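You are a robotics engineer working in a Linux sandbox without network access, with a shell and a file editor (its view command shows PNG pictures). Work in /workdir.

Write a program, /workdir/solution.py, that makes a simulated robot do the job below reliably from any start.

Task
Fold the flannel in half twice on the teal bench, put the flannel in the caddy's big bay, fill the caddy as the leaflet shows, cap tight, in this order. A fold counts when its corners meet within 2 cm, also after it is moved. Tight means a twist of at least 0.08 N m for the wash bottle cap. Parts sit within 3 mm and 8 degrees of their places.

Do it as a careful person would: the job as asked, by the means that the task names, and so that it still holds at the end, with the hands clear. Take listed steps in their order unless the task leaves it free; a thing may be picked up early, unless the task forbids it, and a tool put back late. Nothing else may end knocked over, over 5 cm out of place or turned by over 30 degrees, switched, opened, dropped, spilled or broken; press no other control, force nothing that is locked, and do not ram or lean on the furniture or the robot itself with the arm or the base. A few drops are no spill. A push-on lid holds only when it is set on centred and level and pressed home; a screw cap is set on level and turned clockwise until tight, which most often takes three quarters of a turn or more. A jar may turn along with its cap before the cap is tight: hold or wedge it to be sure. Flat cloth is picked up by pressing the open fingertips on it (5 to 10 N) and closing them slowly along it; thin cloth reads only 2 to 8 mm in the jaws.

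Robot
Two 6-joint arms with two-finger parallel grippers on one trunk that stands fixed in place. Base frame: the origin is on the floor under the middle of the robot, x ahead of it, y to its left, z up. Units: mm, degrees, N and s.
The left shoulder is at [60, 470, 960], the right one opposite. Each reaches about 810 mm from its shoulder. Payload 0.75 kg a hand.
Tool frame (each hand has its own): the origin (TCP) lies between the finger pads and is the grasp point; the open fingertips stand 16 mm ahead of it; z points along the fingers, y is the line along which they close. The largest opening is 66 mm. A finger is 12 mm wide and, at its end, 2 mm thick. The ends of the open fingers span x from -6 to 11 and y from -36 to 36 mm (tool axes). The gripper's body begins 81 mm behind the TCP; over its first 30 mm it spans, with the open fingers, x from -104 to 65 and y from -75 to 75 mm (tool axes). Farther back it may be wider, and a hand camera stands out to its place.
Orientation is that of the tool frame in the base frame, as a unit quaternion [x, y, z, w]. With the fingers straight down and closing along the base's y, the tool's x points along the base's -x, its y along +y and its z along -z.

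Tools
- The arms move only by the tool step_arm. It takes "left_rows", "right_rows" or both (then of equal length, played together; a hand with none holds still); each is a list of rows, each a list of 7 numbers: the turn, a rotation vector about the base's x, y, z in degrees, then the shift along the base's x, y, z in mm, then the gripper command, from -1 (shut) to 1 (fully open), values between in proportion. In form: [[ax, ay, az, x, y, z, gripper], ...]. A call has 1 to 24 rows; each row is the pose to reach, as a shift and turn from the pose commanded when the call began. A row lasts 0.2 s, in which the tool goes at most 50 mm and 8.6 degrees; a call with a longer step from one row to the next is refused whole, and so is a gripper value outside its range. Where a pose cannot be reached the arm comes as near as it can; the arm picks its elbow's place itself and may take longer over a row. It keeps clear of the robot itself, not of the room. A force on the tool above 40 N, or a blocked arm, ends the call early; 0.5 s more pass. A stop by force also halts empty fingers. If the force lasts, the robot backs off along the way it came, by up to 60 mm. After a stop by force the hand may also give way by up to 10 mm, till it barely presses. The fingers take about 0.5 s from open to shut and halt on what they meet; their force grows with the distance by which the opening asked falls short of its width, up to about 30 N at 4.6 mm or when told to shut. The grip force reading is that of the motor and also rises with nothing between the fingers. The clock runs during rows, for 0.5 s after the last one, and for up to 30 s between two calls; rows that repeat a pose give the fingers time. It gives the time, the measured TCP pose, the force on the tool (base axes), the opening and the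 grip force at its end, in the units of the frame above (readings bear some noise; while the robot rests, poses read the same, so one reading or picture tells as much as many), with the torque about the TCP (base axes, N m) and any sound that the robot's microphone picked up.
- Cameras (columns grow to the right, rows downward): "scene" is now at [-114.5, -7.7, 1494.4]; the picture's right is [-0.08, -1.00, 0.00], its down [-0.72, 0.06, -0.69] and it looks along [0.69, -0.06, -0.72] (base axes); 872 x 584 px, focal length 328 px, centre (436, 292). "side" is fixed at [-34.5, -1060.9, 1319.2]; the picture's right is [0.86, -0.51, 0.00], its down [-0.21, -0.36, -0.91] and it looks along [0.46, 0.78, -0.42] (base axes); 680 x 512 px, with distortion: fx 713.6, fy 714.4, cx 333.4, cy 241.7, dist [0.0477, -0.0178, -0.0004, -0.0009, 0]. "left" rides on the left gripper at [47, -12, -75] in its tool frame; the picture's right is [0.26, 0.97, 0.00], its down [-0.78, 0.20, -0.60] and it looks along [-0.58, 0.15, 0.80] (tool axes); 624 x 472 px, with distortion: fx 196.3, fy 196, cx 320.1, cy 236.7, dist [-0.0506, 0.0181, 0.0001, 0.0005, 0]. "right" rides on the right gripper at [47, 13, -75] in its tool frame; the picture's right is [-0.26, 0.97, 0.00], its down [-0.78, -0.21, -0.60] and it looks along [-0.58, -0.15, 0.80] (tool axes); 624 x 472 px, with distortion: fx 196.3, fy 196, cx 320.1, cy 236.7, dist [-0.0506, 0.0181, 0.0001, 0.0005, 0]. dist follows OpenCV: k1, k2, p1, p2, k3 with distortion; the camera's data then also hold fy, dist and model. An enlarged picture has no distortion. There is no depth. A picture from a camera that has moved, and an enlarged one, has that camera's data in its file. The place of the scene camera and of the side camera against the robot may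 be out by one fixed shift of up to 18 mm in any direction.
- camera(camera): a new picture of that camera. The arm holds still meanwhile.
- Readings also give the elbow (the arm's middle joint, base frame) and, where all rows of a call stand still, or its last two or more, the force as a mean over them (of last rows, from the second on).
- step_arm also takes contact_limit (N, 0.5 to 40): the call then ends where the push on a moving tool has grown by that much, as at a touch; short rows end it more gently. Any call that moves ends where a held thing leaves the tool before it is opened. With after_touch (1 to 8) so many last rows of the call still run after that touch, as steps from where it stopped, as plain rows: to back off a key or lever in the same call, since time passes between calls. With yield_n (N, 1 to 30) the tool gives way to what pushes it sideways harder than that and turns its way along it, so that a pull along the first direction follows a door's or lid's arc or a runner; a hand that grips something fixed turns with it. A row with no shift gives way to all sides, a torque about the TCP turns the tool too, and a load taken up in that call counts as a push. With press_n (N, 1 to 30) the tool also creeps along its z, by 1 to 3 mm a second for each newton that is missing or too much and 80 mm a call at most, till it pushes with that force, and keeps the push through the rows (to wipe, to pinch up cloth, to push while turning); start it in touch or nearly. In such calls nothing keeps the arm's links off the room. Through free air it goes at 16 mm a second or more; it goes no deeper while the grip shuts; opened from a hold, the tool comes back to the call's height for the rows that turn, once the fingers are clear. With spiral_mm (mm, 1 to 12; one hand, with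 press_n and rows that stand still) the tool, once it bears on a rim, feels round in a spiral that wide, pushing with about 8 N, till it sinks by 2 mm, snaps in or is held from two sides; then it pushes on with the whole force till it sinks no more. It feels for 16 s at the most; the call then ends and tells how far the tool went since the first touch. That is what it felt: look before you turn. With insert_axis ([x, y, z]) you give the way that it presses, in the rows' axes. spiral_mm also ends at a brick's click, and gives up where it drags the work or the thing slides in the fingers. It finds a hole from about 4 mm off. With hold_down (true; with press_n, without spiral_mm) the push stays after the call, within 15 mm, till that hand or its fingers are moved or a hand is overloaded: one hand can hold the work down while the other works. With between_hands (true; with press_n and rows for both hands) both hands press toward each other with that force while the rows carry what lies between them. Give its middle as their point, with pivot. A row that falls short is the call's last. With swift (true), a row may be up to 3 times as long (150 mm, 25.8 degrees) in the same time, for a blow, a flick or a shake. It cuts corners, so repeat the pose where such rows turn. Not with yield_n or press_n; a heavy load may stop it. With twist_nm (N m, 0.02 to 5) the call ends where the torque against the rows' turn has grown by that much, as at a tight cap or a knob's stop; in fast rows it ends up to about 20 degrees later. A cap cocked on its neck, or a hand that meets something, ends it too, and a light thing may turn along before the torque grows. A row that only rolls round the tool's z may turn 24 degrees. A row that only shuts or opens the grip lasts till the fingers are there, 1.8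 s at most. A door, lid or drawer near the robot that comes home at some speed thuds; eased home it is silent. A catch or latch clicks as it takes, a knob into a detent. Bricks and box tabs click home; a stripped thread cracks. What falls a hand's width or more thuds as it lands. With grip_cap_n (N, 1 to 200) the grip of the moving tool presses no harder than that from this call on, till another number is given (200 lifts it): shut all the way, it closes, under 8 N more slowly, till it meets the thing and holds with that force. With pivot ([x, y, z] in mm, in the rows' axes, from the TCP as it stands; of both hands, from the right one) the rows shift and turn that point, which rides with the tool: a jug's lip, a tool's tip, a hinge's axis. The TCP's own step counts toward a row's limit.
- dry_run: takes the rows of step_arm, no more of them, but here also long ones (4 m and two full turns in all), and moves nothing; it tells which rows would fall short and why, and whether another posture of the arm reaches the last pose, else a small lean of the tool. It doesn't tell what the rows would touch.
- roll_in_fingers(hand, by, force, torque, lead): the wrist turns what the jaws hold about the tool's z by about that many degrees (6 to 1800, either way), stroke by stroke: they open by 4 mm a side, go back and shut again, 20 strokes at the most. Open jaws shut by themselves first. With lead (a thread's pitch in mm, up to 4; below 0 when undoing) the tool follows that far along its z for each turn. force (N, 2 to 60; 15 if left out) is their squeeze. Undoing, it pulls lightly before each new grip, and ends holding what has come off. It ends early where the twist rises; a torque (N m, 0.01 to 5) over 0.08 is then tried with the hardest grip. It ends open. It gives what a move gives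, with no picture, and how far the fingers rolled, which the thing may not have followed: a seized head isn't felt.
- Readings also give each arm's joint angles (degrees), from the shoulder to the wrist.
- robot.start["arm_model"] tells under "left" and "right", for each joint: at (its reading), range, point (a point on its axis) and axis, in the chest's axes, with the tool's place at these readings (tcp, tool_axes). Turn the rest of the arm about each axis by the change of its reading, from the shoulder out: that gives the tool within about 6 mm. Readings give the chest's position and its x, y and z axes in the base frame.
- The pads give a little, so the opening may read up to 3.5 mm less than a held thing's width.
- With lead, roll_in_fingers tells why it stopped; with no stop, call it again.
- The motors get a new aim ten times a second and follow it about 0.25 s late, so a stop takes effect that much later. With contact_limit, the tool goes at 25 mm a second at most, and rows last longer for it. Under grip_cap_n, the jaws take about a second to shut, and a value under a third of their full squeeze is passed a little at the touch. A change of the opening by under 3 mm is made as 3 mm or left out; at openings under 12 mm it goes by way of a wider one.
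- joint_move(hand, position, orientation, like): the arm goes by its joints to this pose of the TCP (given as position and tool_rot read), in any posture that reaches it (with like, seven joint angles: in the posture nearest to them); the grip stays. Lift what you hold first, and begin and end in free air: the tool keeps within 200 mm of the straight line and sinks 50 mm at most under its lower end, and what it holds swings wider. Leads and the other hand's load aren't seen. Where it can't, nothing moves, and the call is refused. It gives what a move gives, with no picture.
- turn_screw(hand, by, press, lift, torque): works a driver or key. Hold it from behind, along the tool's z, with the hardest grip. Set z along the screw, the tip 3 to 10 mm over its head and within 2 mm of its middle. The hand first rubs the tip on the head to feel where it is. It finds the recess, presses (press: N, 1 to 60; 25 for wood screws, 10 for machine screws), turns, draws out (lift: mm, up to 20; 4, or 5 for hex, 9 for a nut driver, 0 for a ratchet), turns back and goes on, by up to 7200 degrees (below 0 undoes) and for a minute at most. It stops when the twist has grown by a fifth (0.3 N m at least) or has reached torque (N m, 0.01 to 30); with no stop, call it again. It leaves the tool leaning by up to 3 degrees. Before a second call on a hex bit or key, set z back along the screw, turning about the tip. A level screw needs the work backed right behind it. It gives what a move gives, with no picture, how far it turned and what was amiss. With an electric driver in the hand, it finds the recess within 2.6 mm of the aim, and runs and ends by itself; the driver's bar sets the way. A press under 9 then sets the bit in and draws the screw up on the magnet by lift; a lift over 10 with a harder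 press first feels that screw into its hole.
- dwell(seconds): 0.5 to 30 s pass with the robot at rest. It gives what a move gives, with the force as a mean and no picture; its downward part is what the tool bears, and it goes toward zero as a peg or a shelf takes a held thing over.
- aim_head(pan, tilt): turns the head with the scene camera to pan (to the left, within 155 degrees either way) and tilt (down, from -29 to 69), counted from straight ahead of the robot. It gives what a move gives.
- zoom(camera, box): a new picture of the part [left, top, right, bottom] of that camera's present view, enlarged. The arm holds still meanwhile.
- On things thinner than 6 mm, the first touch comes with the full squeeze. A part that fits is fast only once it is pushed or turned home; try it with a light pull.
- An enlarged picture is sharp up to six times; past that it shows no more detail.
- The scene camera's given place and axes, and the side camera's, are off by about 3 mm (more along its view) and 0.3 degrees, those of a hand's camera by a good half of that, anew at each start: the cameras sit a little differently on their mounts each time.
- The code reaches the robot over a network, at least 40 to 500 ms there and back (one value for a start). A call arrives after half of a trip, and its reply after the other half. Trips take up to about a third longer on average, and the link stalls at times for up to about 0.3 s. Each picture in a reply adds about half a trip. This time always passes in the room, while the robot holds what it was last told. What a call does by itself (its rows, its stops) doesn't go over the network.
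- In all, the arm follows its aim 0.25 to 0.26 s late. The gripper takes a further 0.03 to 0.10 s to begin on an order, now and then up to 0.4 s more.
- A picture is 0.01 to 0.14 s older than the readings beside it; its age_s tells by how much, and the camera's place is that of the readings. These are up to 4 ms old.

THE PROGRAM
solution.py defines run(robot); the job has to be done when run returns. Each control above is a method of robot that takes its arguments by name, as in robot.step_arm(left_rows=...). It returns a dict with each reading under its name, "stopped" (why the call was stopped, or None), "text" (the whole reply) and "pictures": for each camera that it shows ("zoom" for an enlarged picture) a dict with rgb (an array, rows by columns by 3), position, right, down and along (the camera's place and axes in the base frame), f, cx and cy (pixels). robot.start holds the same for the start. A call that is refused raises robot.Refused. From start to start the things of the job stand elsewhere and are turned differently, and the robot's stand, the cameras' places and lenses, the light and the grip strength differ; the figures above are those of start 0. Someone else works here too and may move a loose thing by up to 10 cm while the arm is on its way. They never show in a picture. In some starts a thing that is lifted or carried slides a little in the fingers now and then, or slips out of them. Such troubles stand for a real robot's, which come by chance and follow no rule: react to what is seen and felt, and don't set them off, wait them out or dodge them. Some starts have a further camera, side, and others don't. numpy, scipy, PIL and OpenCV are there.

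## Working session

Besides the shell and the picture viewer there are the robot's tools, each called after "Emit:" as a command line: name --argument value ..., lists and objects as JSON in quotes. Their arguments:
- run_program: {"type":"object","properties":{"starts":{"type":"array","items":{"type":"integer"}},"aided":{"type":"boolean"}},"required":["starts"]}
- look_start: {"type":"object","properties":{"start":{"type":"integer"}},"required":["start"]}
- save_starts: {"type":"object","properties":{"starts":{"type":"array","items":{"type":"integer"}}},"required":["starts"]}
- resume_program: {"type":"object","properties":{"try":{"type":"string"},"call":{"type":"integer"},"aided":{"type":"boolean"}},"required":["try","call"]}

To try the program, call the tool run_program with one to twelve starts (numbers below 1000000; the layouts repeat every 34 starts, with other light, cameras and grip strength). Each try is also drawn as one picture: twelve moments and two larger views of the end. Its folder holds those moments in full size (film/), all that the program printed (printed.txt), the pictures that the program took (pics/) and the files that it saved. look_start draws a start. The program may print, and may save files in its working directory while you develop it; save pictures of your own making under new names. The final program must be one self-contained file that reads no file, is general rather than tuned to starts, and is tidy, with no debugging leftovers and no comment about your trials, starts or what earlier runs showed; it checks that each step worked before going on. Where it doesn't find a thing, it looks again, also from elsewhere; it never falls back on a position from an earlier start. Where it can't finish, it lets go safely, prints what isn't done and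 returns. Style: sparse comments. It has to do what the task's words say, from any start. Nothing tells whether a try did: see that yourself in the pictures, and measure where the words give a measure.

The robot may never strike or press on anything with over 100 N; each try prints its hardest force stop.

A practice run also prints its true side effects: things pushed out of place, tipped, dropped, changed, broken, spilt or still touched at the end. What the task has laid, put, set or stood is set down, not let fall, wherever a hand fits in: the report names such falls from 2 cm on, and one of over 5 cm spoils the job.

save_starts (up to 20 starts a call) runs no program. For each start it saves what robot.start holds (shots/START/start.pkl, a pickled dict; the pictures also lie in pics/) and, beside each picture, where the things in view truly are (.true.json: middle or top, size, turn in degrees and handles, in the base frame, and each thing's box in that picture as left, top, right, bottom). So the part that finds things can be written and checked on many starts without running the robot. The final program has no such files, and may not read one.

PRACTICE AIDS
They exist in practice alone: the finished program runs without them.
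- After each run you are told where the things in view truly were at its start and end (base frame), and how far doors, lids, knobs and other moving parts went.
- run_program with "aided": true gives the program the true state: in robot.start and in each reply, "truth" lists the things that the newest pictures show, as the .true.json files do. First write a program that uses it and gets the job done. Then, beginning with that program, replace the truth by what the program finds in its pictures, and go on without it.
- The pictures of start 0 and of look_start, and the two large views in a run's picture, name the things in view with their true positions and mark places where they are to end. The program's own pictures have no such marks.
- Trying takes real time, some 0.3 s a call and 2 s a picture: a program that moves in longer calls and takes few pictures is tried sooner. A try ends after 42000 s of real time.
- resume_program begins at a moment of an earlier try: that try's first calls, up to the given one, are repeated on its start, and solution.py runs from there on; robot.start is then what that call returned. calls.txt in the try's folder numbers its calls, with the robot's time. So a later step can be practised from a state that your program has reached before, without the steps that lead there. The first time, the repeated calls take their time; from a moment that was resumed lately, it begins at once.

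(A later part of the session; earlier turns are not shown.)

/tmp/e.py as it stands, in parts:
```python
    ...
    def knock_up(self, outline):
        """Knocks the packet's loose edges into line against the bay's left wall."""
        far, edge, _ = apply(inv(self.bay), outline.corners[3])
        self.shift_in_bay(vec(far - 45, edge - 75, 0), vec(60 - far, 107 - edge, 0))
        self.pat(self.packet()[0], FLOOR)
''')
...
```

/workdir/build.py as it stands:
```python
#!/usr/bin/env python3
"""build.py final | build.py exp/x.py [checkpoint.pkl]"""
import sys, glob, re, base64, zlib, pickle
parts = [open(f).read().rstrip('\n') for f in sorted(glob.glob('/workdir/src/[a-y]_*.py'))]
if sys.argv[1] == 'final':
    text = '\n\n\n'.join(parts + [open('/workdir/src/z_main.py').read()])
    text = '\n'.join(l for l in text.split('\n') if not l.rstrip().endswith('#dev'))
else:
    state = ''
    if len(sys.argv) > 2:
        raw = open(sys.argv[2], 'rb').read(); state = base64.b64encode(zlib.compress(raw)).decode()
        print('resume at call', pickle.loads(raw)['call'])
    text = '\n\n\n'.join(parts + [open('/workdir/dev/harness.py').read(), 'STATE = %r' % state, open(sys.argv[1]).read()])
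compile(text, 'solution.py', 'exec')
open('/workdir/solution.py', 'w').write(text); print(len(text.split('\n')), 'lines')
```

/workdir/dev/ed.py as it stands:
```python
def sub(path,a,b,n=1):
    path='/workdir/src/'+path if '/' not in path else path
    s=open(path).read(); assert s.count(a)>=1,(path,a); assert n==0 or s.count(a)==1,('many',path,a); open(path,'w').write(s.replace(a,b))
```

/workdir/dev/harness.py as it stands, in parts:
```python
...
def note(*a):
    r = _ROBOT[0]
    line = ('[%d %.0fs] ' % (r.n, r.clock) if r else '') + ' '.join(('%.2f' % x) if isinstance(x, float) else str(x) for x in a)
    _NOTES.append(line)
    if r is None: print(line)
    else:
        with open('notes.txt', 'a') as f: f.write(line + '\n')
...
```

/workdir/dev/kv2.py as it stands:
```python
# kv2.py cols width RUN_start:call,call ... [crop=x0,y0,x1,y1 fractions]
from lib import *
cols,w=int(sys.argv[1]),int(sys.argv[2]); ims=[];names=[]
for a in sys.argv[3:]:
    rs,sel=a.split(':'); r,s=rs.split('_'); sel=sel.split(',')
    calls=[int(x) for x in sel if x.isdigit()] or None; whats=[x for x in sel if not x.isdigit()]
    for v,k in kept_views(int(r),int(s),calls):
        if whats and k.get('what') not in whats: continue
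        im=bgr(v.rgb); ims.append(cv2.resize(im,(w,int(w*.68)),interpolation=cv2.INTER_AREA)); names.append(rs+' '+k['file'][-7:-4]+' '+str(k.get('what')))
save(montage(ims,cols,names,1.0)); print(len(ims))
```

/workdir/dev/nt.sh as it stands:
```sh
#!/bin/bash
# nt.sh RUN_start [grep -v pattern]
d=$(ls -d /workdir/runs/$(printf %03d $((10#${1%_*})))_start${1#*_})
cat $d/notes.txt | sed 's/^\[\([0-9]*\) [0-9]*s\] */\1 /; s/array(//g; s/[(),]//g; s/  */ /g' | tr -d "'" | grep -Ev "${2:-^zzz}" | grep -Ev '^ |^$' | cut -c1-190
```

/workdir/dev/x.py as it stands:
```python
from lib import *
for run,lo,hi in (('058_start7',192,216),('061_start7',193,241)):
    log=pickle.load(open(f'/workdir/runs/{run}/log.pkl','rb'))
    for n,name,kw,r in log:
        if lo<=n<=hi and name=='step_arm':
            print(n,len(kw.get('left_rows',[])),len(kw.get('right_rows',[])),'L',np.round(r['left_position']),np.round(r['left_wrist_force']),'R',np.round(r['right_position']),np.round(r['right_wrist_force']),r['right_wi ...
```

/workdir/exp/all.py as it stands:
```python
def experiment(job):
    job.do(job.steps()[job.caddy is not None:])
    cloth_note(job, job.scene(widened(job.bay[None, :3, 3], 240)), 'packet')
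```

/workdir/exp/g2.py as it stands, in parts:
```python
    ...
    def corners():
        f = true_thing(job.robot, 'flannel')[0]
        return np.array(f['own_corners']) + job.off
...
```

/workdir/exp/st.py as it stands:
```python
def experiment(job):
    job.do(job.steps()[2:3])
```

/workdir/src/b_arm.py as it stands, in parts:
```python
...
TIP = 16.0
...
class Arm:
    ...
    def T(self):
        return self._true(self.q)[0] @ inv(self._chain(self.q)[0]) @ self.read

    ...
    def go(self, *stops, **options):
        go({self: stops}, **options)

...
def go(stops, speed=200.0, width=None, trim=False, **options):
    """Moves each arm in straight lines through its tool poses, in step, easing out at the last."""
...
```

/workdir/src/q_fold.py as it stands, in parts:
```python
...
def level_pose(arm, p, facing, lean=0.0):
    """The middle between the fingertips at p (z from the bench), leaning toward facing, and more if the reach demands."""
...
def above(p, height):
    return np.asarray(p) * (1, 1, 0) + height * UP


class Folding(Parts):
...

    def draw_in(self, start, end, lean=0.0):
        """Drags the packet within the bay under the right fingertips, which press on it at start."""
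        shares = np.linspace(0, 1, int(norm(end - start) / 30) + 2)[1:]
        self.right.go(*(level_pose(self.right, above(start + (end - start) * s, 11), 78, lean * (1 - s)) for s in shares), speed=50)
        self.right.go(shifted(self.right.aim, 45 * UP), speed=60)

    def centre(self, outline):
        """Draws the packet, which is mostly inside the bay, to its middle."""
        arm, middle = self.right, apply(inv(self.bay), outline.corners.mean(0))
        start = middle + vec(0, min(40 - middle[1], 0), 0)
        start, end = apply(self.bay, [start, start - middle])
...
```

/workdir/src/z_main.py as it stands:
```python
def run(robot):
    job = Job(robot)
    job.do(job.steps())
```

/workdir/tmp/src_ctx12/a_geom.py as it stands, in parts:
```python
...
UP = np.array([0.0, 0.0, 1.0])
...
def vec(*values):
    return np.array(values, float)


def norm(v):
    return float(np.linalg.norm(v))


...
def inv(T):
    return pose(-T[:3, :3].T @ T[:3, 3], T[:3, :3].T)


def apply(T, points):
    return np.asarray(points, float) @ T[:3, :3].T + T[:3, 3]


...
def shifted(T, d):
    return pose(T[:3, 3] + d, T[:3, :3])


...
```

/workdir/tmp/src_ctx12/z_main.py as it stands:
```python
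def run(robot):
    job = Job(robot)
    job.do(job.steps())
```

Emit:
resume_program --try "083_start47" --call 189 --aided true

```text
start 47: the program ran to its end; ended at 375 s after 1 calls; force stops 0; side effects: none; picture: runs/097_start47/film.png
truly, at the start (base frame, mm): flannel middle [407.0, 221.0, 741.0], its own corners [[224.0, 346.0, 741.0], [281.0, 50.0, 741.0], [580.0, 100.0, 741.0], [523.0, 397.0, 743.0]], 100% lying open; teal bench top [520.0, 80.0, 740.0], turned -90.0 degrees; caddy's big bay top [451.0, -70.0, 748.0], turned -90.0 degrees; velvet record brush middle [253.0, -323.0, 758.0], turned 102.0 degrees; record wash bottle middle [326.0, -277.0, 780.0], turned -84.0 degrees; record weight middle [357.0, -422.0, 758.0], turned 125.0 degrees; spindle adapter middle [404.0, -323.0, 749.0], turned 5.0 degrees; spindle adapter middle [646.0, -256.0, 749.0], turned -81.0 degrees; stylus brush middle [387.0, -259.0, 760.0], turned 34.0 degrees; wash bottle cap middle [611.0, -397.0, 749.0], turned 51.0 degrees; brush stand middle [495.0, -235.0, 749.0], turned 180.0 degrees; record care caddy middle [385.0, -70.0, 761.0], turned -90.0 degrees
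truly, at the end (base frame, mm): flannel middle [452.0, -81.0, 753.0], its own corners [[525.0, -6.0, 751.0], [520.0, -3.0, 759.0], [523.0, -18.0, 760.0], [523.0, -14.0, 749.0]], 26% lying open; teal bench top [520.0, 80.0, 740.0], turned -90.0 degrees; caddy's big bay top [451.0, -70.0, 748.0], turned -90.0 degrees; velvet record brush middle [253.0, -323.0, 758.0], turned 102.0 degrees; record wash bottle middle [326.0, -277.0, 780.0], turned -84.0 degrees; record weight middle [357.0, -422.0, 758.0], turned 125.0 degrees; spindle adapter middle [404.0, -323.0, 749.0], turned 5.0 degrees; spindle adapter middle [646.0, -256.0, 749.0], turned -81.0 degrees; stylus brush middle [387.0, -259.0, 760.0], turned 34.0 degrees; wash bottle cap middle [611.0, -397.0, 749.0], turned 51.0 degrees; brush stand middle [495.0, -235.0, 749.0], turned 180.0 degrees
```

```bash
cd /workdir/dev && ./nt.sh 097_47 'TRUE|follow'; python3 corners.py 097_47; python3 kv2.py 3 500 97_47:patted,packet
```

```text
190 packet [[-75.0 54.0] [-63.0 -84.0] [74.0 -91.0] [73.0 67.0]] [151.87 159.05] 1.87 70.27
190 CHECKPOINT stowed
190 END wall 1.60 cpu 1.58
== 097_47
190 packet    A[ 2 8 2]        D[ -3 11 10]     C[ 0 -4 11]      zB 9 max 15 (2d 15)
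1
```

```bash
cd /workdir/dev && grep -n "^BAY\|BAY =\|BAY," ../src/*.py | head -3; sed -i 's/self.pat(self.packet()\[0\], FLOOR)/self.pat(self.packet()[0], BAY[2])/' /tmp/e.py; PYTHONPATH=. python3 /tmp/e.py && cd .. && ./build.py exp/st.py runs/083_start47/ck_stowed.pkl
```

```text
../src/c_fit.py:100:BAY = vec(66.5, 0, 8)
../src/q_fold.py:315:        return self.caddy @ pose(above(BAY, 0))
resume at call 189
2288 lines
```

Emit:
resume_program --try "083_start47" --call 189 --aided true

```text
start 47: the program ran to its end; ended at 416 s after 21 calls; force stops 0; side effects: none; picture: runs/098_start47/film.png
truly, at the start (base frame, mm): flannel middle [407.0, 221.0, 741.0], its own corners [[224.0, 346.0, 741.0], [281.0, 50.0, 741.0], [580.0, 100.0, 741.0], [523.0, 397.0, 743.0]], 100% lying open; teal bench top [520.0, 80.0, 740.0], turned -90.0 degrees; caddy's big bay top [451.0, -70.0, 748.0], turned -90.0 degrees; velvet record brush middle [253.0, -323.0, 758.0], turned 102.0 degrees; record wash bottle middle [326.0, -277.0, 780.0], turned -84.0 degrees; record weight middle [357.0, -422.0, 758.0], turned 125.0 degrees; spindle adapter middle [404.0, -323.0, 749.0], turned 5.0 degrees; spindle adapter middle [646.0, -256.0, 749.0], turned -81.0 degrees; stylus brush middle [387.0, -259.0, 760.0], turned 34.0 degrees; wash bottle cap middle [611.0, -397.0, 749.0], turned 51.0 degrees; brush stand middle [495.0, -235.0, 749.0], turned 180.0 degrees; record care caddy middle [385.0, -70.0, 761.0], turned -90.0 degrees
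truly, at the end (base frame, mm): flannel middle [444.0, -42.0, 753.0], its own corners [[519.0, 31.0, 750.0], [507.0, 32.0, 761.0], [516.0, 22.0, 758.0], [515.0, 25.0, 749.0]], 26% lying open; teal bench top [520.0, 80.0, 740.0], turned -90.0 degrees; caddy's big bay top [453.0, -65.0, 748.0], turned -89.0 degrees; velvet record brush middle [253.0, -323.0, 758.0], turned 102.0 degrees; record wash bottle middle [326.0, -277.0, 780.0], turned -84.0 degrees; record weight middle [357.0, -422.0, 758.0], turned 125.0 degrees; spindle adapter middle [404.0, -323.0, 749.0], turned 5.0 degrees; spindle adapter middle [646.0, -256.0, 749.0], turned -81.0 degrees; stylus brush middle [387.0, -259.0, 760.0], turned 34.0 degrees; wash bottle cap middle [611.0, -397.0, 749.0], turned 51.0 degrees; brush stand middle [495.0, -235.0, 749.0], turned 180.0 degrees
```

```bash
cd /workdir/dev && ./nt.sh 098_47 'TRUE|follow'; python3 corners.py 098_47; python3 kv2.py 4 400 98_47:patted,packet; cd ..; ./build.py exp/st.py runs/083_start39/ck_stowed.pkl
```

```text
190 packet [[-75.0 54.0] [-63.0 -84.0] [74.0 -91.0] [73.0 67.0]] [151.87 159.05] 1.87 70.22
190 CHECKPOINT inside
193 press [right 10.8 push 6.0 f 2.7 [0.1 0.3]]
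194 press [right 10.4 push 9.3 f 5.3 [-5.6 -6.7]]
199 packet [[-85.0 91.0] [-75.0 -45.0] [62.0 -54.0] [69.0 98.0]] [156. 154.] 0.10 70.43
199 pat left 12 16.00
202 press [left 9.5 push 4.0 f 5.5 [-2.8 3.2]]
210 packet [[-82.0 90.0] [-75.0 -48.0] [62.0 -57.0] [64.0 96.0]] [150.97 156.02] 1.00 71.34
210 CHECKPOINT stowed
210 END wall 61.95 cpu 2.52
== 098_47
190 packet    A[ 2 8 2]        D[ -3 11 10]     C[ 0 -4 11]      zB 9 max 15 (2d 15)
199 packet    A[ 4 5 2]        D[ -2 6 17]      C[ 0 -3 10]      zB 9 max 18 (2d 9)
203 patted    A[ 4 5 1]        D[ -7 8 11]      C[ 1 -3 3]       zB 8 max 16 (2d 14)
210 packet    A[ 4 6 1]        D[ -8 7 12]      C[ 1 -3 9]       zB 9 max 16 (2d 13)
4
resume at call 191
2288 lines
```

Emit:
resume_program --try "083_start39" --call 191 --aided true

```text
start 39: the program ran to its end; ended at 421 s after 28 calls; force stops 0; side effects: none; picture: runs/099_start39/film.png
truly, at the start (base frame, mm): flannel middle [511.0, 173.0, 741.0], its own corners [[325.0, 294.0, 741.0], [388.0, -1.0, 741.0], [686.0, 56.0, 741.0], [624.0, 351.0, 743.0]], 100% lying open; teal bench top [670.0, -20.0, 740.0], turned -90.0 degrees; caddy's big bay top [601.0, -170.0, 748.0], turned -90.0 degrees; velvet record brush middle [376.0, -417.0, 758.0], turned 109.0 degrees; record wash bottle middle [774.0, -379.0, 780.0], turned -127.0 degrees; record weight middle [617.0, -405.0, 758.0], turned -59.0 degrees; spindle adapter middle [705.0, -391.0, 749.0], turned -115.0 degrees; spindle adapter middle [483.0, -492.0, 749.0], turned -58.0 degrees; stylus brush middle [503.0, -429.0, 760.0], turned -48.0 degrees; wash bottle cap middle [541.0, -360.0, 749.0], turned -131.0 degrees; record care caddy middle [535.0, -170.0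, 761.0], turned -90.0 degrees; brush stand middle [645.0, -335.0, 749.0], turned 180.0 degrees
truly, at the end (base frame, mm): flannel middle [598.0, -170.0, 753.0], its own corners [[665.0, -97.0, 751.0], [658.0, -84.0, 749.0], [659.0, -94.0, 763.0], [661.0, -100.0, 749.0]], 27% lying open; teal bench top [670.0, -20.0, 740.0], turned -90.0 degrees; caddy's big bay top [601.0, -170.0, 748.0], turned -90.0 degrees; velvet record brush middle [376.0, -417.0, 758.0], turned 109.0 degrees; record wash bottle middle [774.0, -379.0, 780.0], turned -127.0 degrees; record weight middle [617.0, -405.0, 758.0], turned -59.0 degrees; spindle adapter middle [705.0, -391.0, 749.0], turned -115.0 degrees; spindle adapter middle [483.0, -492.0, 749.0], turned -58.0 degrees; stylus brush middle [503.0, -429.0, 760.0], turned -48.0 degrees; wash bottle cap middle [541.0, -360.0, 749.0], turned -131.0 degrees; brush stand middle [645.0, -335.0, 749.0], turned 180.0 degrees; record care caddy middle [535.0, -170.0, 761.0], turned -90.0 degrees
```

```bash
cd /workdir/dev && ./nt.sh 099_39 'TRUE|follow'; python3 corners.py 099_39; python3 kv2.py 4 400 98_47:patted,packet 99_39:patted,packet
```

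```text
192 packet [[-79.0 56.0] [-72.0 -82.0] [84.0 -76.0] [50.0 82.0]] [164.63 161.97] 7.16 57.77
192 CHECKPOINT inside
195 press [right 10.0 push 6.0 f 6.0 [-4.3 -2.6]]
200 packet [[-78.0 68.0] [-57.0 -63.0] [101.0 -57.0] [77.0 89.0]] [166.05 162.47] 6.96 59.83
200 pat right 12 36.00
203 press [right 11.9 push 4.0 f 4.3 [-11. -7.1]]
211 packet [[-77.0 70.0] [-54.0 -64.0] [102.0 -56.0] [77.0 90.0]] [165.95 162.12] 7.34 60.22
214 press [right 10.0 push 6.0 f 6.3 [-8.8 -4.8]]
219 packet [[-83.0 58.0] [-66.0 -76.0] [91.0 -69.0] [53.0 87.0]] [165.76 160.01] 8.87 53.82
219 CHECKPOINT stowed
219 END wall 80.21 cpu 3.58
== 099_39
192 packet    A[ 4 3 1]        D[ 0 19 1]       C[ -1 6 13]      zB 9 max 19 (2d 19)
200 packet    A[ 4 4 2]        D[ -2 14 0]      C[ -2 7 14]      zB 9 max 16 (2d 14)
204 patted    A[ 4 3 1]        D[ -5 14 1]      C[ -2 8 6]       zB 8 max 14 (2d 14)
211 packet    A[ 5 3 1]        D[ -3 13 0]      C[ -1 7 12]      zB 9 max 14 (2d 14)
219 packet    A[ 4 3 2]        D[ -1 16 0]      C[ -1 6 14]      zB 9 max 17 (2d 16)
9
```

View /workdir/tmp/a.png

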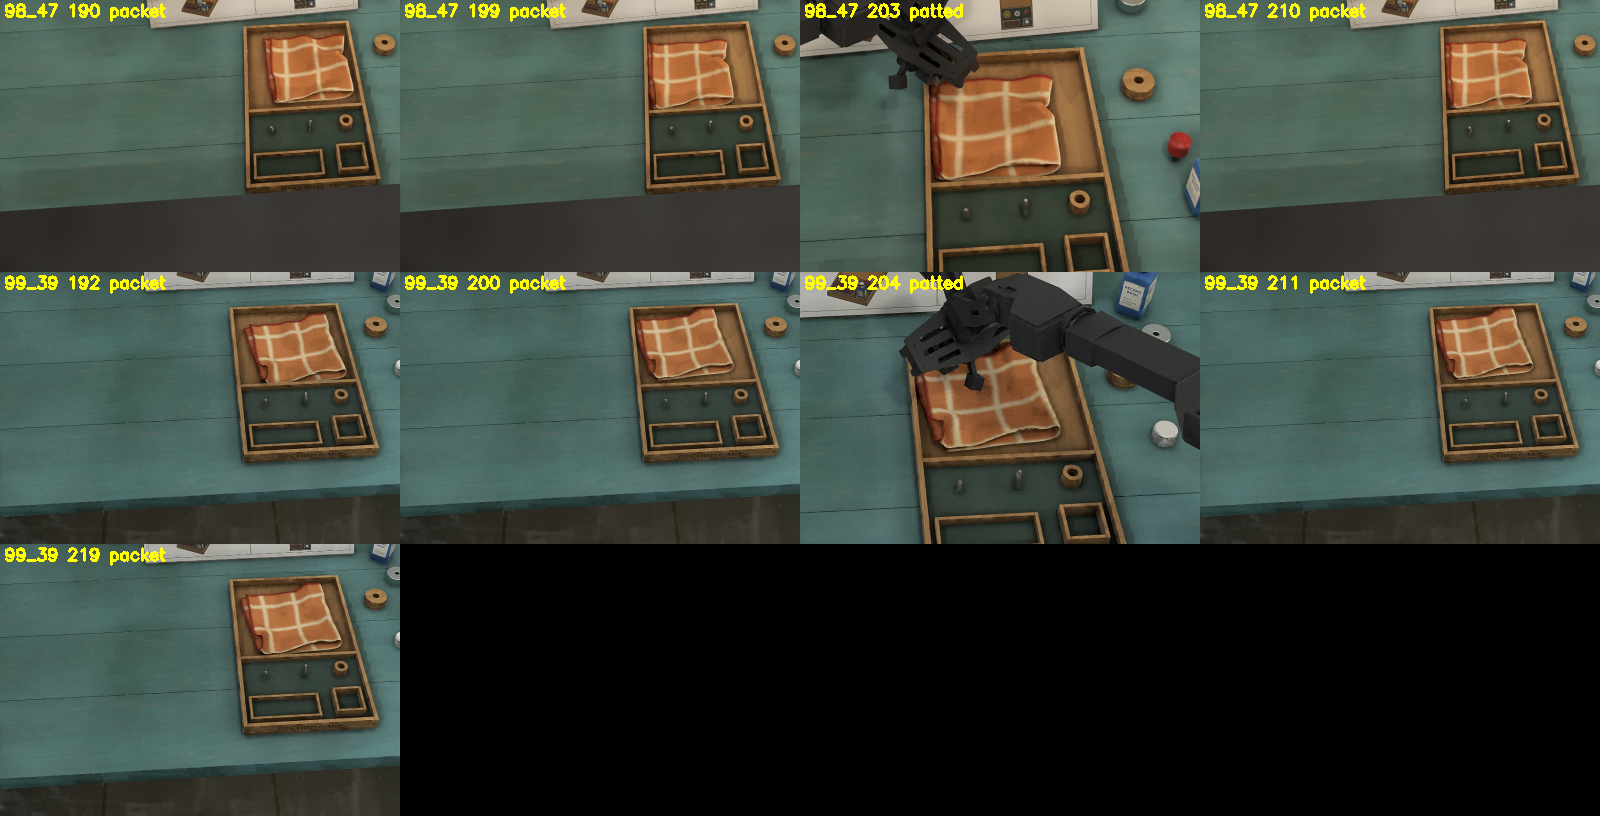

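```bash
cd /workdir/dev && ./nt.sh 098_47 'TRUE' | grep follow; cat > /tmp/e.py <<'EOF'
from ed import sub
sub('q_fold.py', '''    def draw_in(self, start, end, lean=0.0):
        """Drags the packet within the bay under the right fingertips, which press on it at start."""
        shares = np.linspace(0, 1, int(norm(end - start) / 30) + 2)[1:]
        self.right.go(*(level_pose(self.right, above(start + (end - start) * s, 11), 78, lean * (1 - s)) for s in shares), speed=50)
        self.right.go(shifted(self.right.aim, 45 * UP), speed=60)
''', '''    def draw_in(self, start, end, lean=0.0):
        """Drags the packet within the bay under the right fingertips, which press on it at start, and makes up for their lag."""
        arm, shares = self.right, np.linspace(0, 1, int(norm(end - start) / 30) + 2)[1:]
        goal = apply(arm.T, (4, 0, TIP)) + end - start
        arm.go(*(level_pose(arm, above(start + (end - start) * s, 11), 78, lean * (1 - s)) for s in shares), speed=50)
        note('  lag', goal - apply(arm.T, (4, 0, TIP)), end - start)  #dev
        arm.go(shifted(arm.aim, np.clip(above(goal - apply(arm.T, (4, 0, TIP)), 0), -15, 15)), speed=25)
        note('  lag', goal - apply(arm.T, (4, 0, TIP)))  #dev
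        arm.go(shifted(arm.aim, 45 * UP), speed=60)
''')
sub('q_fold.py', '''        far, edge, _ = apply(inv(self.bay), outline.corners[3])
        self.shift_in_bay(vec(far - 45, edge - 75, 0), vec(60 - far, 107 - edge, 0))
''', '''        middle, edge = apply(inv(self.bay), outline.T[:3, 3])[0], apply(inv(self.bay), outline.corners[3])[1]
        self.shift_in_bay(vec(middle + 22, edge - 75, 0), vec(-2 - middle, 102 - edge, 0))
''')
EOF
PYTHONPATH=. python3 /tmp/e.py && cd .. && ./build.py exp/st.py runs/083_start39/ck_stowed.pkl
```

```text
190 follow 0.91 874 [ 0.02 -0.01 0.13 -0.02 0.01 -0. ]
199 follow 0.90 805 [0.01 0.02 0.11 0. 0.01 0. ]
210 follow 0.92 849 [ 1.43 3.95 0.14 -0.01 0.02 0.82]
resume at call 191
2292 lines
```

Emit:
resume_program --try "083_start39" --call 191 --aided true

```text
start 39: the program ran to its end; ended at 406 s after 22 calls; force stops 0; side effects: none; picture: runs/100_start39/film.png
truly, at the start (base frame, mm): flannel middle [511.0, 173.0, 741.0], its own corners [[325.0, 294.0, 741.0], [388.0, -1.0, 741.0], [686.0, 56.0, 741.0], [624.0, 351.0, 743.0]], 100% lying open; teal bench top [670.0, -20.0, 740.0], turned -90.0 degrees; caddy's big bay top [601.0, -170.0, 748.0], turned -90.0 degrees; velvet record brush middle [376.0, -417.0, 758.0], turned 109.0 degrees; record wash bottle middle [774.0, -379.0, 780.0], turned -127.0 degrees; record weight middle [617.0, -405.0, 758.0], turned -59.0 degrees; spindle adapter middle [705.0, -391.0, 749.0], turned -115.0 degrees; spindle adapter middle [483.0, -492.0, 749.0], turned -58.0 degrees; stylus brush middle [503.0, -429.0, 760.0], turned -48.0 degrees; wash bottle cap middle [541.0, -360.0, 749.0], turned -131.0 degrees; record care caddy middle [535.0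, -170.0, 761.0], turned -90.0 degrees; brush stand middle [645.0, -335.0, 749.0], turned 180.0 degrees
truly, at the end (base frame, mm): flannel middle [599.0, -157.0, 753.0], its own corners [[666.0, -83.0, 750.0], [657.0, -74.0, 749.0], [659.0, -80.0, 761.0], [662.0, -87.0, 749.0]], 27% lying open; teal bench top [670.0, -20.0, 740.0], turned -90.0 degrees; caddy's big bay top [601.0, -170.0, 748.0], turned -90.0 degrees; velvet record brush middle [376.0, -417.0, 758.0], turned 109.0 degrees; record wash bottle middle [774.0, -379.0, 780.0], turned -127.0 degrees; record weight middle [617.0, -405.0, 758.0], turned -59.0 degrees; spindle adapter middle [705.0, -391.0, 749.0], turned -115.0 degrees; spindle adapter middle [483.0, -492.0, 749.0], turned -58.0 degrees; stylus brush middle [503.0, -429.0, 760.0], turned -48.0 degrees; wash bottle cap middle [541.0, -360.0, 749.0], turned -131.0 degrees; brush stand middle [645.0, -335.0, 749.0], turned 180.0 degrees; record care caddy middle [535.0, -170.0, 761.0], turned -90.0 degrees
```

```bash
cd /workdir/dev && ./nt.sh 100_39 'TRUE|follow'; python3 corners.py 100_39; cd ..;  ./build.py exp/st.py runs/083_start63/ck_stowed.pkl
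```

```text
192 packet [[-83.0 55.0] [-72.0 -82.0] [84.0 -76.0] [50.0 82.0]] [164.48 161.94] 7.61 55.77
192 CHECKPOINT inside
195 press [right 10.7 push 6.0 f 3.4 [-9.8 -4.9]]
196 press [right 10.5 push 8.6 f 4.9 [-10.7 -5.7]]
197 lag [ 0.36 4.65 -0.03] [ 3.3 19.77 0. ]
198 lag [-2.15 1.17 -0.59]
202 packet [[-76.0 72.0] [-66.0 -65.0] [92.0 -55.0] [66.0 88.0]] [165.76 157.6 ] 6.10 65.81
202 pat right 12 32.50
205 press [right 11.8 push 4.0 f 4.6 [-10.7 -7. ]]
213 packet [[-83.0 68.0] [-64.0 -64.0] [92.0 -56.0] [65.0 90.0]] [165. 159.99] 7.44 64.09
213 CHECKPOINT stowed
213 END wall 58.24 cpu 2.32
== 100_39
192 packet    A[ 4 3 1]        D[ 0 19 1]       C[ -1 6 13]      zB 9 max 19 (2d 19)
202 packet    A[ 4 4 2]        D[ -2 14 0]      C[ -2 7 14]      zB 9 max 16 (2d 14)
206 patted    A[ 5 2 0]        D[ -4 13 0]      C[ -1 8 5]       zB 9 max 14 (2d 14)
213 packet    A[ 4 4 1]        D[ -4 13 0]      C[ -2 7 12]      zB 9 max 14 (2d 14)
resume at call 192
2292 lines
```

Emit:
resume_program --try "083_start63" --call 192 --aided true

```text
start 63: the program ran to its end; ended at 487 s after 23 calls; force stops 0; side effects: none; picture: runs/101_start63/film.png
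truly, at the start (base frame, mm): flannel middle [504.0, 295.0, 741.0], its own corners [[400.0, 491.0, 741.0], [312.0, 202.0, 741.0], [600.0, 107.0, 741.0], [689.0, 396.0, 743.0]], 100% lying open; teal bench top [620.0, 80.0, 740.0], turned -90.0 degrees; caddy's big bay top [551.0, -70.0, 748.0], turned -90.0 degrees; velvet record brush middle [423.0, -326.0, 758.0], turned -174.0 degrees; record wash bottle middle [437.0, -256.0, 780.0], turned 109.0 degrees; record weight middle [337.0, -250.0, 758.0], turned -115.0 degrees; spindle adapter middle [545.0, -431.0, 749.0], turned 11.0 degrees; spindle adapter middle [527.0, -244.0, 749.0], turned -9.0 degrees; stylus brush middle [650.0, -312.0, 760.0], turned -111.0 degrees; wash bottle cap middle [413.0, -438.0, 749.0], turned -100.0 degrees; record care caddy middle [485.0, -70.0, 761.0], turned -90.0 degrees; brush stand middle [595.0, -235.0, 749.0], turned 180.0 degrees
truly, at the end (base frame, mm): flannel middle [552.0, -47.0, 752.0], its own corners [[627.0, 26.0, 750.0], [621.0, 26.0, 752.0], [626.0, 13.0, 761.0], [620.0, 20.0, 749.0]], 26% lying open; teal bench top [620.0, 80.0, 740.0], turned -90.0 degrees; caddy's big bay top [551.0, -70.0, 748.0], turned -90.0 degrees; velvet record brush middle [423.0, -326.0, 758.0], turned -174.0 degrees; record wash bottle middle [437.0, -256.0, 780.0], turned 109.0 degrees; record weight middle [337.0, -250.0, 758.0], turned -115.0 degrees; spindle adapter middle [545.0, -431.0, 749.0], turned 11.0 degrees; spindle adapter middle [527.0, -244.0, 749.0], turned -9.0 degrees; stylus brush middle [650.0, -312.0, 760.0], turned -111.0 degrees; wash bottle cap middle [413.0, -438.0, 749.0], turned -100.0 degrees
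```

```bash
cd /workdir/dev && ./nt.sh 101_63 'TRUE|follow'; python3 corners.py 101_63
```

```text
193 packet [[-78.0 65.0] [-74.0 -65.0] [69.0 -79.0] [63.0 75.0]] [158. 159.92] 0.61 56.89
193 CHECKPOINT inside
196 press [right 10.2 push 6.0 f 2.8 [-6. -3.2]]
197 press [right 9.8 push 9.2 f 4.0 [-11.1 -5.9]]
198 press [right 9.7 push 11.2 f 5.1 [-1.4 -1.8]]
199 lag [-2.91 5.82 -0.52] [ 3.04 26.86 0. ]
200 lag [-3.3 4.22 -0.6 ]
204 packet [[-70.0 92.0] [-69.0 -41.0] [75.0 -56.0] [82.0 85.0]] [158.62 153.88] -2.81 73.16
204 pat left 14 45.00
207 press [left 11.6 push 4.0 f 3.4 [-10.2 8.5]]
215 packet [[-68.0 92.0] [-70.0 -39.0] [74.0 -58.0] [74.0 95.0]] [159.11 154.31] -1.81 64.46
215 CHECKPOINT stowed
215 END wall 82.42 cpu 2.45
== 101_63
193 packet    A[ 8 7 2]        D[ 3 10 2]       C[ 7 -7 13]      zB 9 max 21 (2d 17)
204 packet    A[ 6 6 0]        D[ -1 6 2]       C[ 5 -5 12]      zB 9 max 16 (2d 13)
208 patted    A[ 7 6 1]        D[ 1 7 3]        C[ 7 -5 3]       zB 8 max 13 (2d 13)
215 packet    A[ 7 6 1]        D[ 1 6 3]        C[ 6 -7 12]      zB 9 max 17 (2d 14)
```

```bash
cd /workdir/dev && cat > /tmp/e.py <<'EOF'
from ed import sub
sub('q_fold.py', '''        """Drags the packet within the bay under the right fingertips, which press on it at start, and makes up for their lag."""
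        arm, shares = self.right, np.linspace(0, 1, int(norm(end - start) / 30) + 2)[1:]
        goal = apply(arm.T, (4, 0, TIP)) + end - start
''', '''        """Drags the packet within the bay under the right fingertips, which press on it at start."""
        arm, shares = self.right, np.linspace(0, 1, int(norm(end - start) / 30) + 2)[1:]
''')
sub('q_fold.py', '''        note('  lag', goal - apply(arm.T, (4, 0, TIP)), end - start)  #dev
        arm.go(shifted(arm.aim, np.clip(above(goal - apply(arm.T, (4, 0, TIP)), 0), -15, 15)), speed=25)
        note('  lag', goal - apply(arm.T, (4, 0, TIP)))  #dev
''', '')
sub('q_fold.py', 'vec(-2 - middle, 102 - edge, 0)', 'vec(-5 - middle, 108 - edge, 0)')
EOF
PYTHONPATH=. python3 /tmp/e.py && cd ..
./build.py exp/all.py; cat build.py
```

```text
2289 lines
#!/usr/bin/env python3
"""build.py final | build.py exp/x.py [checkpoint.pkl]"""
import sys, glob, re, base64, zlib, pickle
parts = [open(f).read().rstrip('\n') for f in sorted(glob.glob('/workdir/src/[a-y]_*.py'))]
if sys.argv[1] == 'final':
    text = '\n\n\n'.join(parts + [open('/workdir/src/z_main.py').read()])
    text = '\n'.join(l for l in text.split('\n') if not l.rstrip().endswith('#dev'))
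else:
    state = ''
    if len(sys.argv) > 2:
        raw = open(sys.argv[2], 'rb').read(); state = base64.b64encode(zlib.compress(raw)).decode()
        print('resume at call', pickle.loads(raw)['call'])
    text = '\n\n\n'.join(parts + [open('/workdir/dev/harness.py').read(), 'STATE = %r' % state, open(sys.argv[1]).read()])
compile(text, 'solution.py', 'exec')
open('/workdir/solution.py', 'w').write(text); print(len(text.split('\n')), 'lines')
```

```bash
cd /workdir && ./build.py final && grep -n "note(\|checkpoint\|keep_view\|traceback" solution.py | head; head -20 solution.py
```

```text
import copy

import cv2
import numpy as np
from scipy import ndimage

BENCH = 740.0
UP = np.array([0.0, 0.0, 1.0])
DEG = np.pi / 180


class Trouble(Exception):
    """A step did not work out."""


class Stopped(Trouble):
    """A move ended early: the hand met something, lost what it held, or came to the end of its reach."""


# ---------------------------------------------------------------- geometryTraceback (most recent call last):
  File "/workdir/./build.py", line 14, in <module>
    compile(text, 'solution.py', 'exec')
    ~~~~~~~^^^^^^^^^^^^^^^^^^^^^^^^^^^^^
  File "solution.py", line 2103
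    note('  crease', right.width)  #dev
        ^^^^
IndentationError: expected an indented block after 'except' statement on line 2102
```

Emit:
run_program --starts '[73]'

```text
start 73: the program ran to its end; ended at 601 s after 312 calls; force stops 0; side effects: none; picture: runs/102_start73/film.png
truly, at the start (base frame, mm): flannel middle [511.0, 173.0, 741.0], its own corners [[325.0, 294.0, 741.0], [388.0, -1.0, 741.0], [686.0, 56.0, 741.0], [624.0, 351.0, 743.0]], 100% lying open; teal bench top [670.0, -20.0, 740.0], turned -90.0 degrees; caddy's big bay top [601.0, -170.0, 748.0], turned -90.0 degrees; velvet record brush middle [376.0, -417.0, 758.0], turned 109.0 degrees; record wash bottle middle [774.0, -379.0, 780.0], turned -127.0 degrees; record weight middle [617.0, -405.0, 758.0], turned -59.0 degrees; spindle adapter middle [705.0, -391.0, 749.0], turned -115.0 degrees; spindle adapter middle [483.0, -492.0, 749.0], turned -58.0 degrees; stylus brush middle [503.0, -429.0, 760.0], turned -48.0 degrees; wash bottle cap middle [541.0, -360.0, 749.0], turned -131.0 degrees; record care caddy middle [535.0, -170.0, 761.0], turned -90.0 degrees; brush stand middle [645.0, -335.0, 749.0], turned 180.0 degrees
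truly, at the end (base frame, mm): flannel middle [603.0, -149.0, 753.0], its own corners [[681.0, -86.0, 750.0], [675.0, -74.0, 749.0], [668.0, -77.0, 764.0], [675.0, -86.0, 749.0]], 27% lying open; teal bench top [670.0, -20.0, 740.0], turned -90.0 degrees; caddy's big bay top [601.0, -170.0, 748.0], turned -90.0 degrees; velvet record brush middle [376.0, -417.0, 758.0], turned 109.0 degrees; record wash bottle middle [774.0, -379.0, 780.0], turned -127.0 degrees; record weight middle [467.0, -110.0, 772.0], turned -15.0 degrees; spindle adapter middle [467.0, -174.0, 781.0], turned -85.0 degrees; spindle adapter middle [467.0, -175.0, 763.0], turned -58.0 degrees; stylus brush middle [476.0, -371.0, 760.0], turned 97.0 degrees; wash bottle cap middle [541.0, -360.0, 749.0], turned -131.0 degrees; record care caddy middle [535.0, -170.0, 761.0], turned -90.0 degrees; brush stand middle [645.0, -335.0, 749.0], turned 180.0 degrees
Not done: fill the caddy; screw the cap on tight (the stylus brush could not be picked up)
```

```bash
cd /workdir/dev; ./nt.sh 102_73 'TRUE|follow|settle|sight' | awk '$1>=205' | cut -c1-170
```

```text
205 packet [[-72.0 57.0] [-78.0 -75.0] [80.0 -85.0] [66.0 68.0]] [165.68 156.07] 0.59 51.17
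205 CHECKPOINT inside
208 press [right 9.1 push 6.0 f 6.1 [-12.1 -4.6]]
213 packet [[-67.0 87.0] [-75.0 -44.0] [86.0 -56.0] [75.0 92.0]] [166.99 151.15] -0.79 56.66
213 pat right 12 35.50
216 press [right 10.7 push 4.0 f 2.5 [-5.2 -4.5]]
217 press [right 10.6 push 5.5 f 3.3 [-7. -5.2]]
225 packet [[-67.0 87.0] [-74.0 -42.0] [86.0 -55.0] [79.0 92.0]] [167.82 150.05] -1.18 51.10
225 CHECKPOINT stowed
226 stock velvet brush 0.90 0.90 250 [ 375.53 -418.86 740.24] [0.01 0. 1. ]
226 stock weight 0.68 0.76 139 [ 618.52 -409.47 739.74] [ 0. -0. 1.]
226 stock stylus brush 0.93 0.84 61 [ 503.52 -433.15 739.89] [-0. 0.01 1. ]
226 stock stand 0.98 0.97 120 [ 647.34 -340.35 739.83] [-0.01 0. 1. ]
226 stock adapter 0.86 0.83 109 [ 483.77 -495.43 740.02] [ 0. -0. 1.]
226 stock adapter 0.89 0.78 87 [ 705.04 -395.44 740.05] [0. 0.01 1. ]
226 stock cap 0.87 0.94 59 [ 543.16 -363.9 739.93] [0. 0. 1.]
228 stock bottle 0.54 0.81 63 [ 775.63 -384.83 739.84] [ 0. -0. 1.]
228 stock velvet brush 0.76 0.79 70 [ 584.21 -263.94 739.92] [-0.01 -0. 1. ]
228 stock weight 0.55 0.67 133 [ 619.83 -409.49 739.28] [-0. 0.01 1. ]
228 stock stand 0.94 0.97 103 [ 648.16 -340.11 739.63] [0. 0. 1.]
228 stock adapter 0.90 0.86 70 [ 706.28 -395.09 739.97] [ 0. -0.01 1. ]
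228 pick weight 0.66 tilt 0.00 facing -0.00 29 28 True 30 0
230 closely weight 0.76 0.80 287 [ 0.87 -0.61 -4.09 0.12 0.02 0. ]
232 closely weight 0.76 0.73 277 [-0.05 -0.16 0.03 0.17 -0.04 0. ]
237 gripped 27.40 28.50 [-0.29 -0.56 -0.4 ]
240 in hand weight 0.86 0.71 188 [ 1.21 0.08 -2.09 -0.27 -0.41 0. ]
240 caddy 0.89 251 [-0.28 0.28 -0.07 -0.2 -0.17 -0.05]
244 entered [-0.09 0.15 7.62] 17.50 [-5.7 -5.7 -2. ]
245 down [ 0.54 0.39 -0.09] [-2.1 -1.5 2.9]
248 caddy 0.92 258 [-0.03 0.08 -0.12 -0.22 -0.17 0.01]
248 closely weight 0.88 0.82 292 [ 0.49 0.34 -2.93 -0.02 0.01 -0. ]
248 SEATED weight -2.37
248 CHECKPOINT part1
248 pick adapter 21.35 tilt 0.00 facing 29.98 9.5 38 True 20 0
250 closely adapter 0.94 0.86 174 [ 1.99 -0.99 -2.88 0.05 -0.16 -0. ]
252 closely adapter 0.95 0.91 190 [ 0. 0.01 0.41 0.08 -0.2 -0. ]
257 gripped 37.40 18.60 [ 0.07 -0.5 0.62]
260 in hand adapter 0.67 0.83 139 [ 0.2 -0.2 -0.83 -0.09 -0.59 0.02]
260 caddy 0.81 270 [-0.51 -0.45 -0.81 -0.15 -0.01 0.05]
264 entered [-0.22 0.78 21.52] 29.50 [0. 0.7 1.5]
265 down [-0.08 -0.17 -0.69] [0.4 2.3 6.7]
268 caddy 0.85 257 [ 0.59 0.08 -0.55 -0.14 -0.04 -0.03]
268 closely adapter 0.97 0.81 165 [-0.21 -0.45 -1.43 0.05 -0.15 0. ]
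268 SEATED adapter -0.84
268 CHECKPOINT part2
268 pick adapter 22.41 tilt 16.00 facing 0.00 9.5 38 True 20 0
270 closely adapter 1.00 0.90 184 [ 1.74 -0.6 -2.44 -0.12 -0.25 0. ]
272 closely adapter 1.00 0.83 175 [-0.29 0.05 0.55 -0.21 -0.25 0. ]
277 gripped 37.00 16.40 [0.29 0.88 0.33]
280 in hand adapter 0.94 0.91 143 [ 0.09 -0.27 -1.85 0.19 -0.88 -0.06]
280 caddy 0.93 324 [ 0.04 0.41 -0.03 0.01 -0.06 0.07]
283 entered [-0. 0.23 2.84] 11.50 [0.9 0.4 2.1]
284 down [ 0.78 0.64 -0.6 ] [-3.2 -1.2 1. ]
287 caddy 0.91 332 [-0.1 0.26 0.27 -0.05 -0.04 0. ]
287 closely adapter 1.00 0.83 171 [ 0.33 0.4 -0.21 0.03 -0.03 0. ]
287 SEATED adapter -0.44
287 CHECKPOINT part3
287 pick stylus brush 1.65 tilt 0.00 facing 0.00 27.5 24.6 True 15 0
289 closely stylus brush 0.00 0.00 0 [0. 0. 0. 0. 0. 0.]
291 stock stylus brush 0.43 0.51 35 [ 482.89 -378.89 740.02] [0.01 0. 1. ]
291 stock cap 0.88 0.84 41 [ 544.49 -363.96 739.86] [0.01 0.01 1. ]
291 pick stylus brush 1.52 tilt 0.00 facing 14.99 27.5 24.6 True 15 0
293 closely stylus brush 0.49 0.42 45 [-4.3 4.12 0.12 0. 0.01 -0. ]
295 stock stylus brush 0.65 0.48 25 [ 481.08 -374.37 739.79] [-0. 0.01 1. ]
295 stock stand 0.89 1.00 71 [ 647.95 -340.42 739.84] [-0.01 0. 1. ]
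295 stock cap 0.79 0.83 34 [ 544.34 -364.07 739.94] [-0.01 -0.01 1. ]
295 pick stylus brush 1.48 tilt 0.00 facing 15.00 27.5 24.6 True 15 0
297 closely stylus brush 0.44 0.41 42 [-2.22 -0.46 0.11 0.01 0.01 -0. ]
299 stock stylus brush 0.68 0.54 28 [ 480.83 -374. 739.78] [-0. 0.01 1. ]
299 stock stand 0.90 0.99 72 [ 647.82 -340.91 739.86] [-0.01 0. 1. ]
299 stock cap 0.82 0.80 33 [ 543.92 -364.24 739.9 ] [0. 0. 1.]
299 pick stylus brush 1.47 tilt 0.00 facing 14.98 27.5 24.6 True 15 0
301 closely stylus brush 0.43 0.42 43 [-1.97 -0.97 0.1 -0. 0.01 -0. ]
303 stock stylus brush 0.65 0.52 27 [ 480.64 -373.68 739.78] [-0. 0. 1.]
303 stock stand 0.84 0.97 71 [ 648.15 -340.89 739.75] [-0.01 0. 1. ]
303 stock cap 0.84 0.85 35 [ 544.06 -364.14 739.89] [ 0. -0. 1.]
303 pick stylus brush 1.47 tilt 0.00 facing 14.99 27.5 24.6 True 15 0
305 closely stylus brush 0.46 0.43 44 [-1.72 -1.16 -0.01 -0.01 0.01 -0. ]
307 stock stylus brush 0.67 0.54 28 [ 480.81 -373.54 739.8 ] [-0.01 0. 1. ]
307 stock stand 0.91 1.00 73 [ 647.42 -340.78 739.91] [0.01 0.01 1. ]
307 stock cap 0.82 0.90 37 [ 543.85 -364.19 739.89] [ 0. -0. 1.]
307 pick stylus brush 1.47 tilt 0.00 facing 14.99 27.5 24.6 True 15 0
309 closely stylus brush 0.44 0.43 44 [-2.16 -1.11 0.1 0. 0.01 0. ]
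309 TROUBLE Traceback most recent call last:
<run_path>.Trouble: the stylus brush could not be picked up
312 END wall 1197.43 cpu 48.24
```

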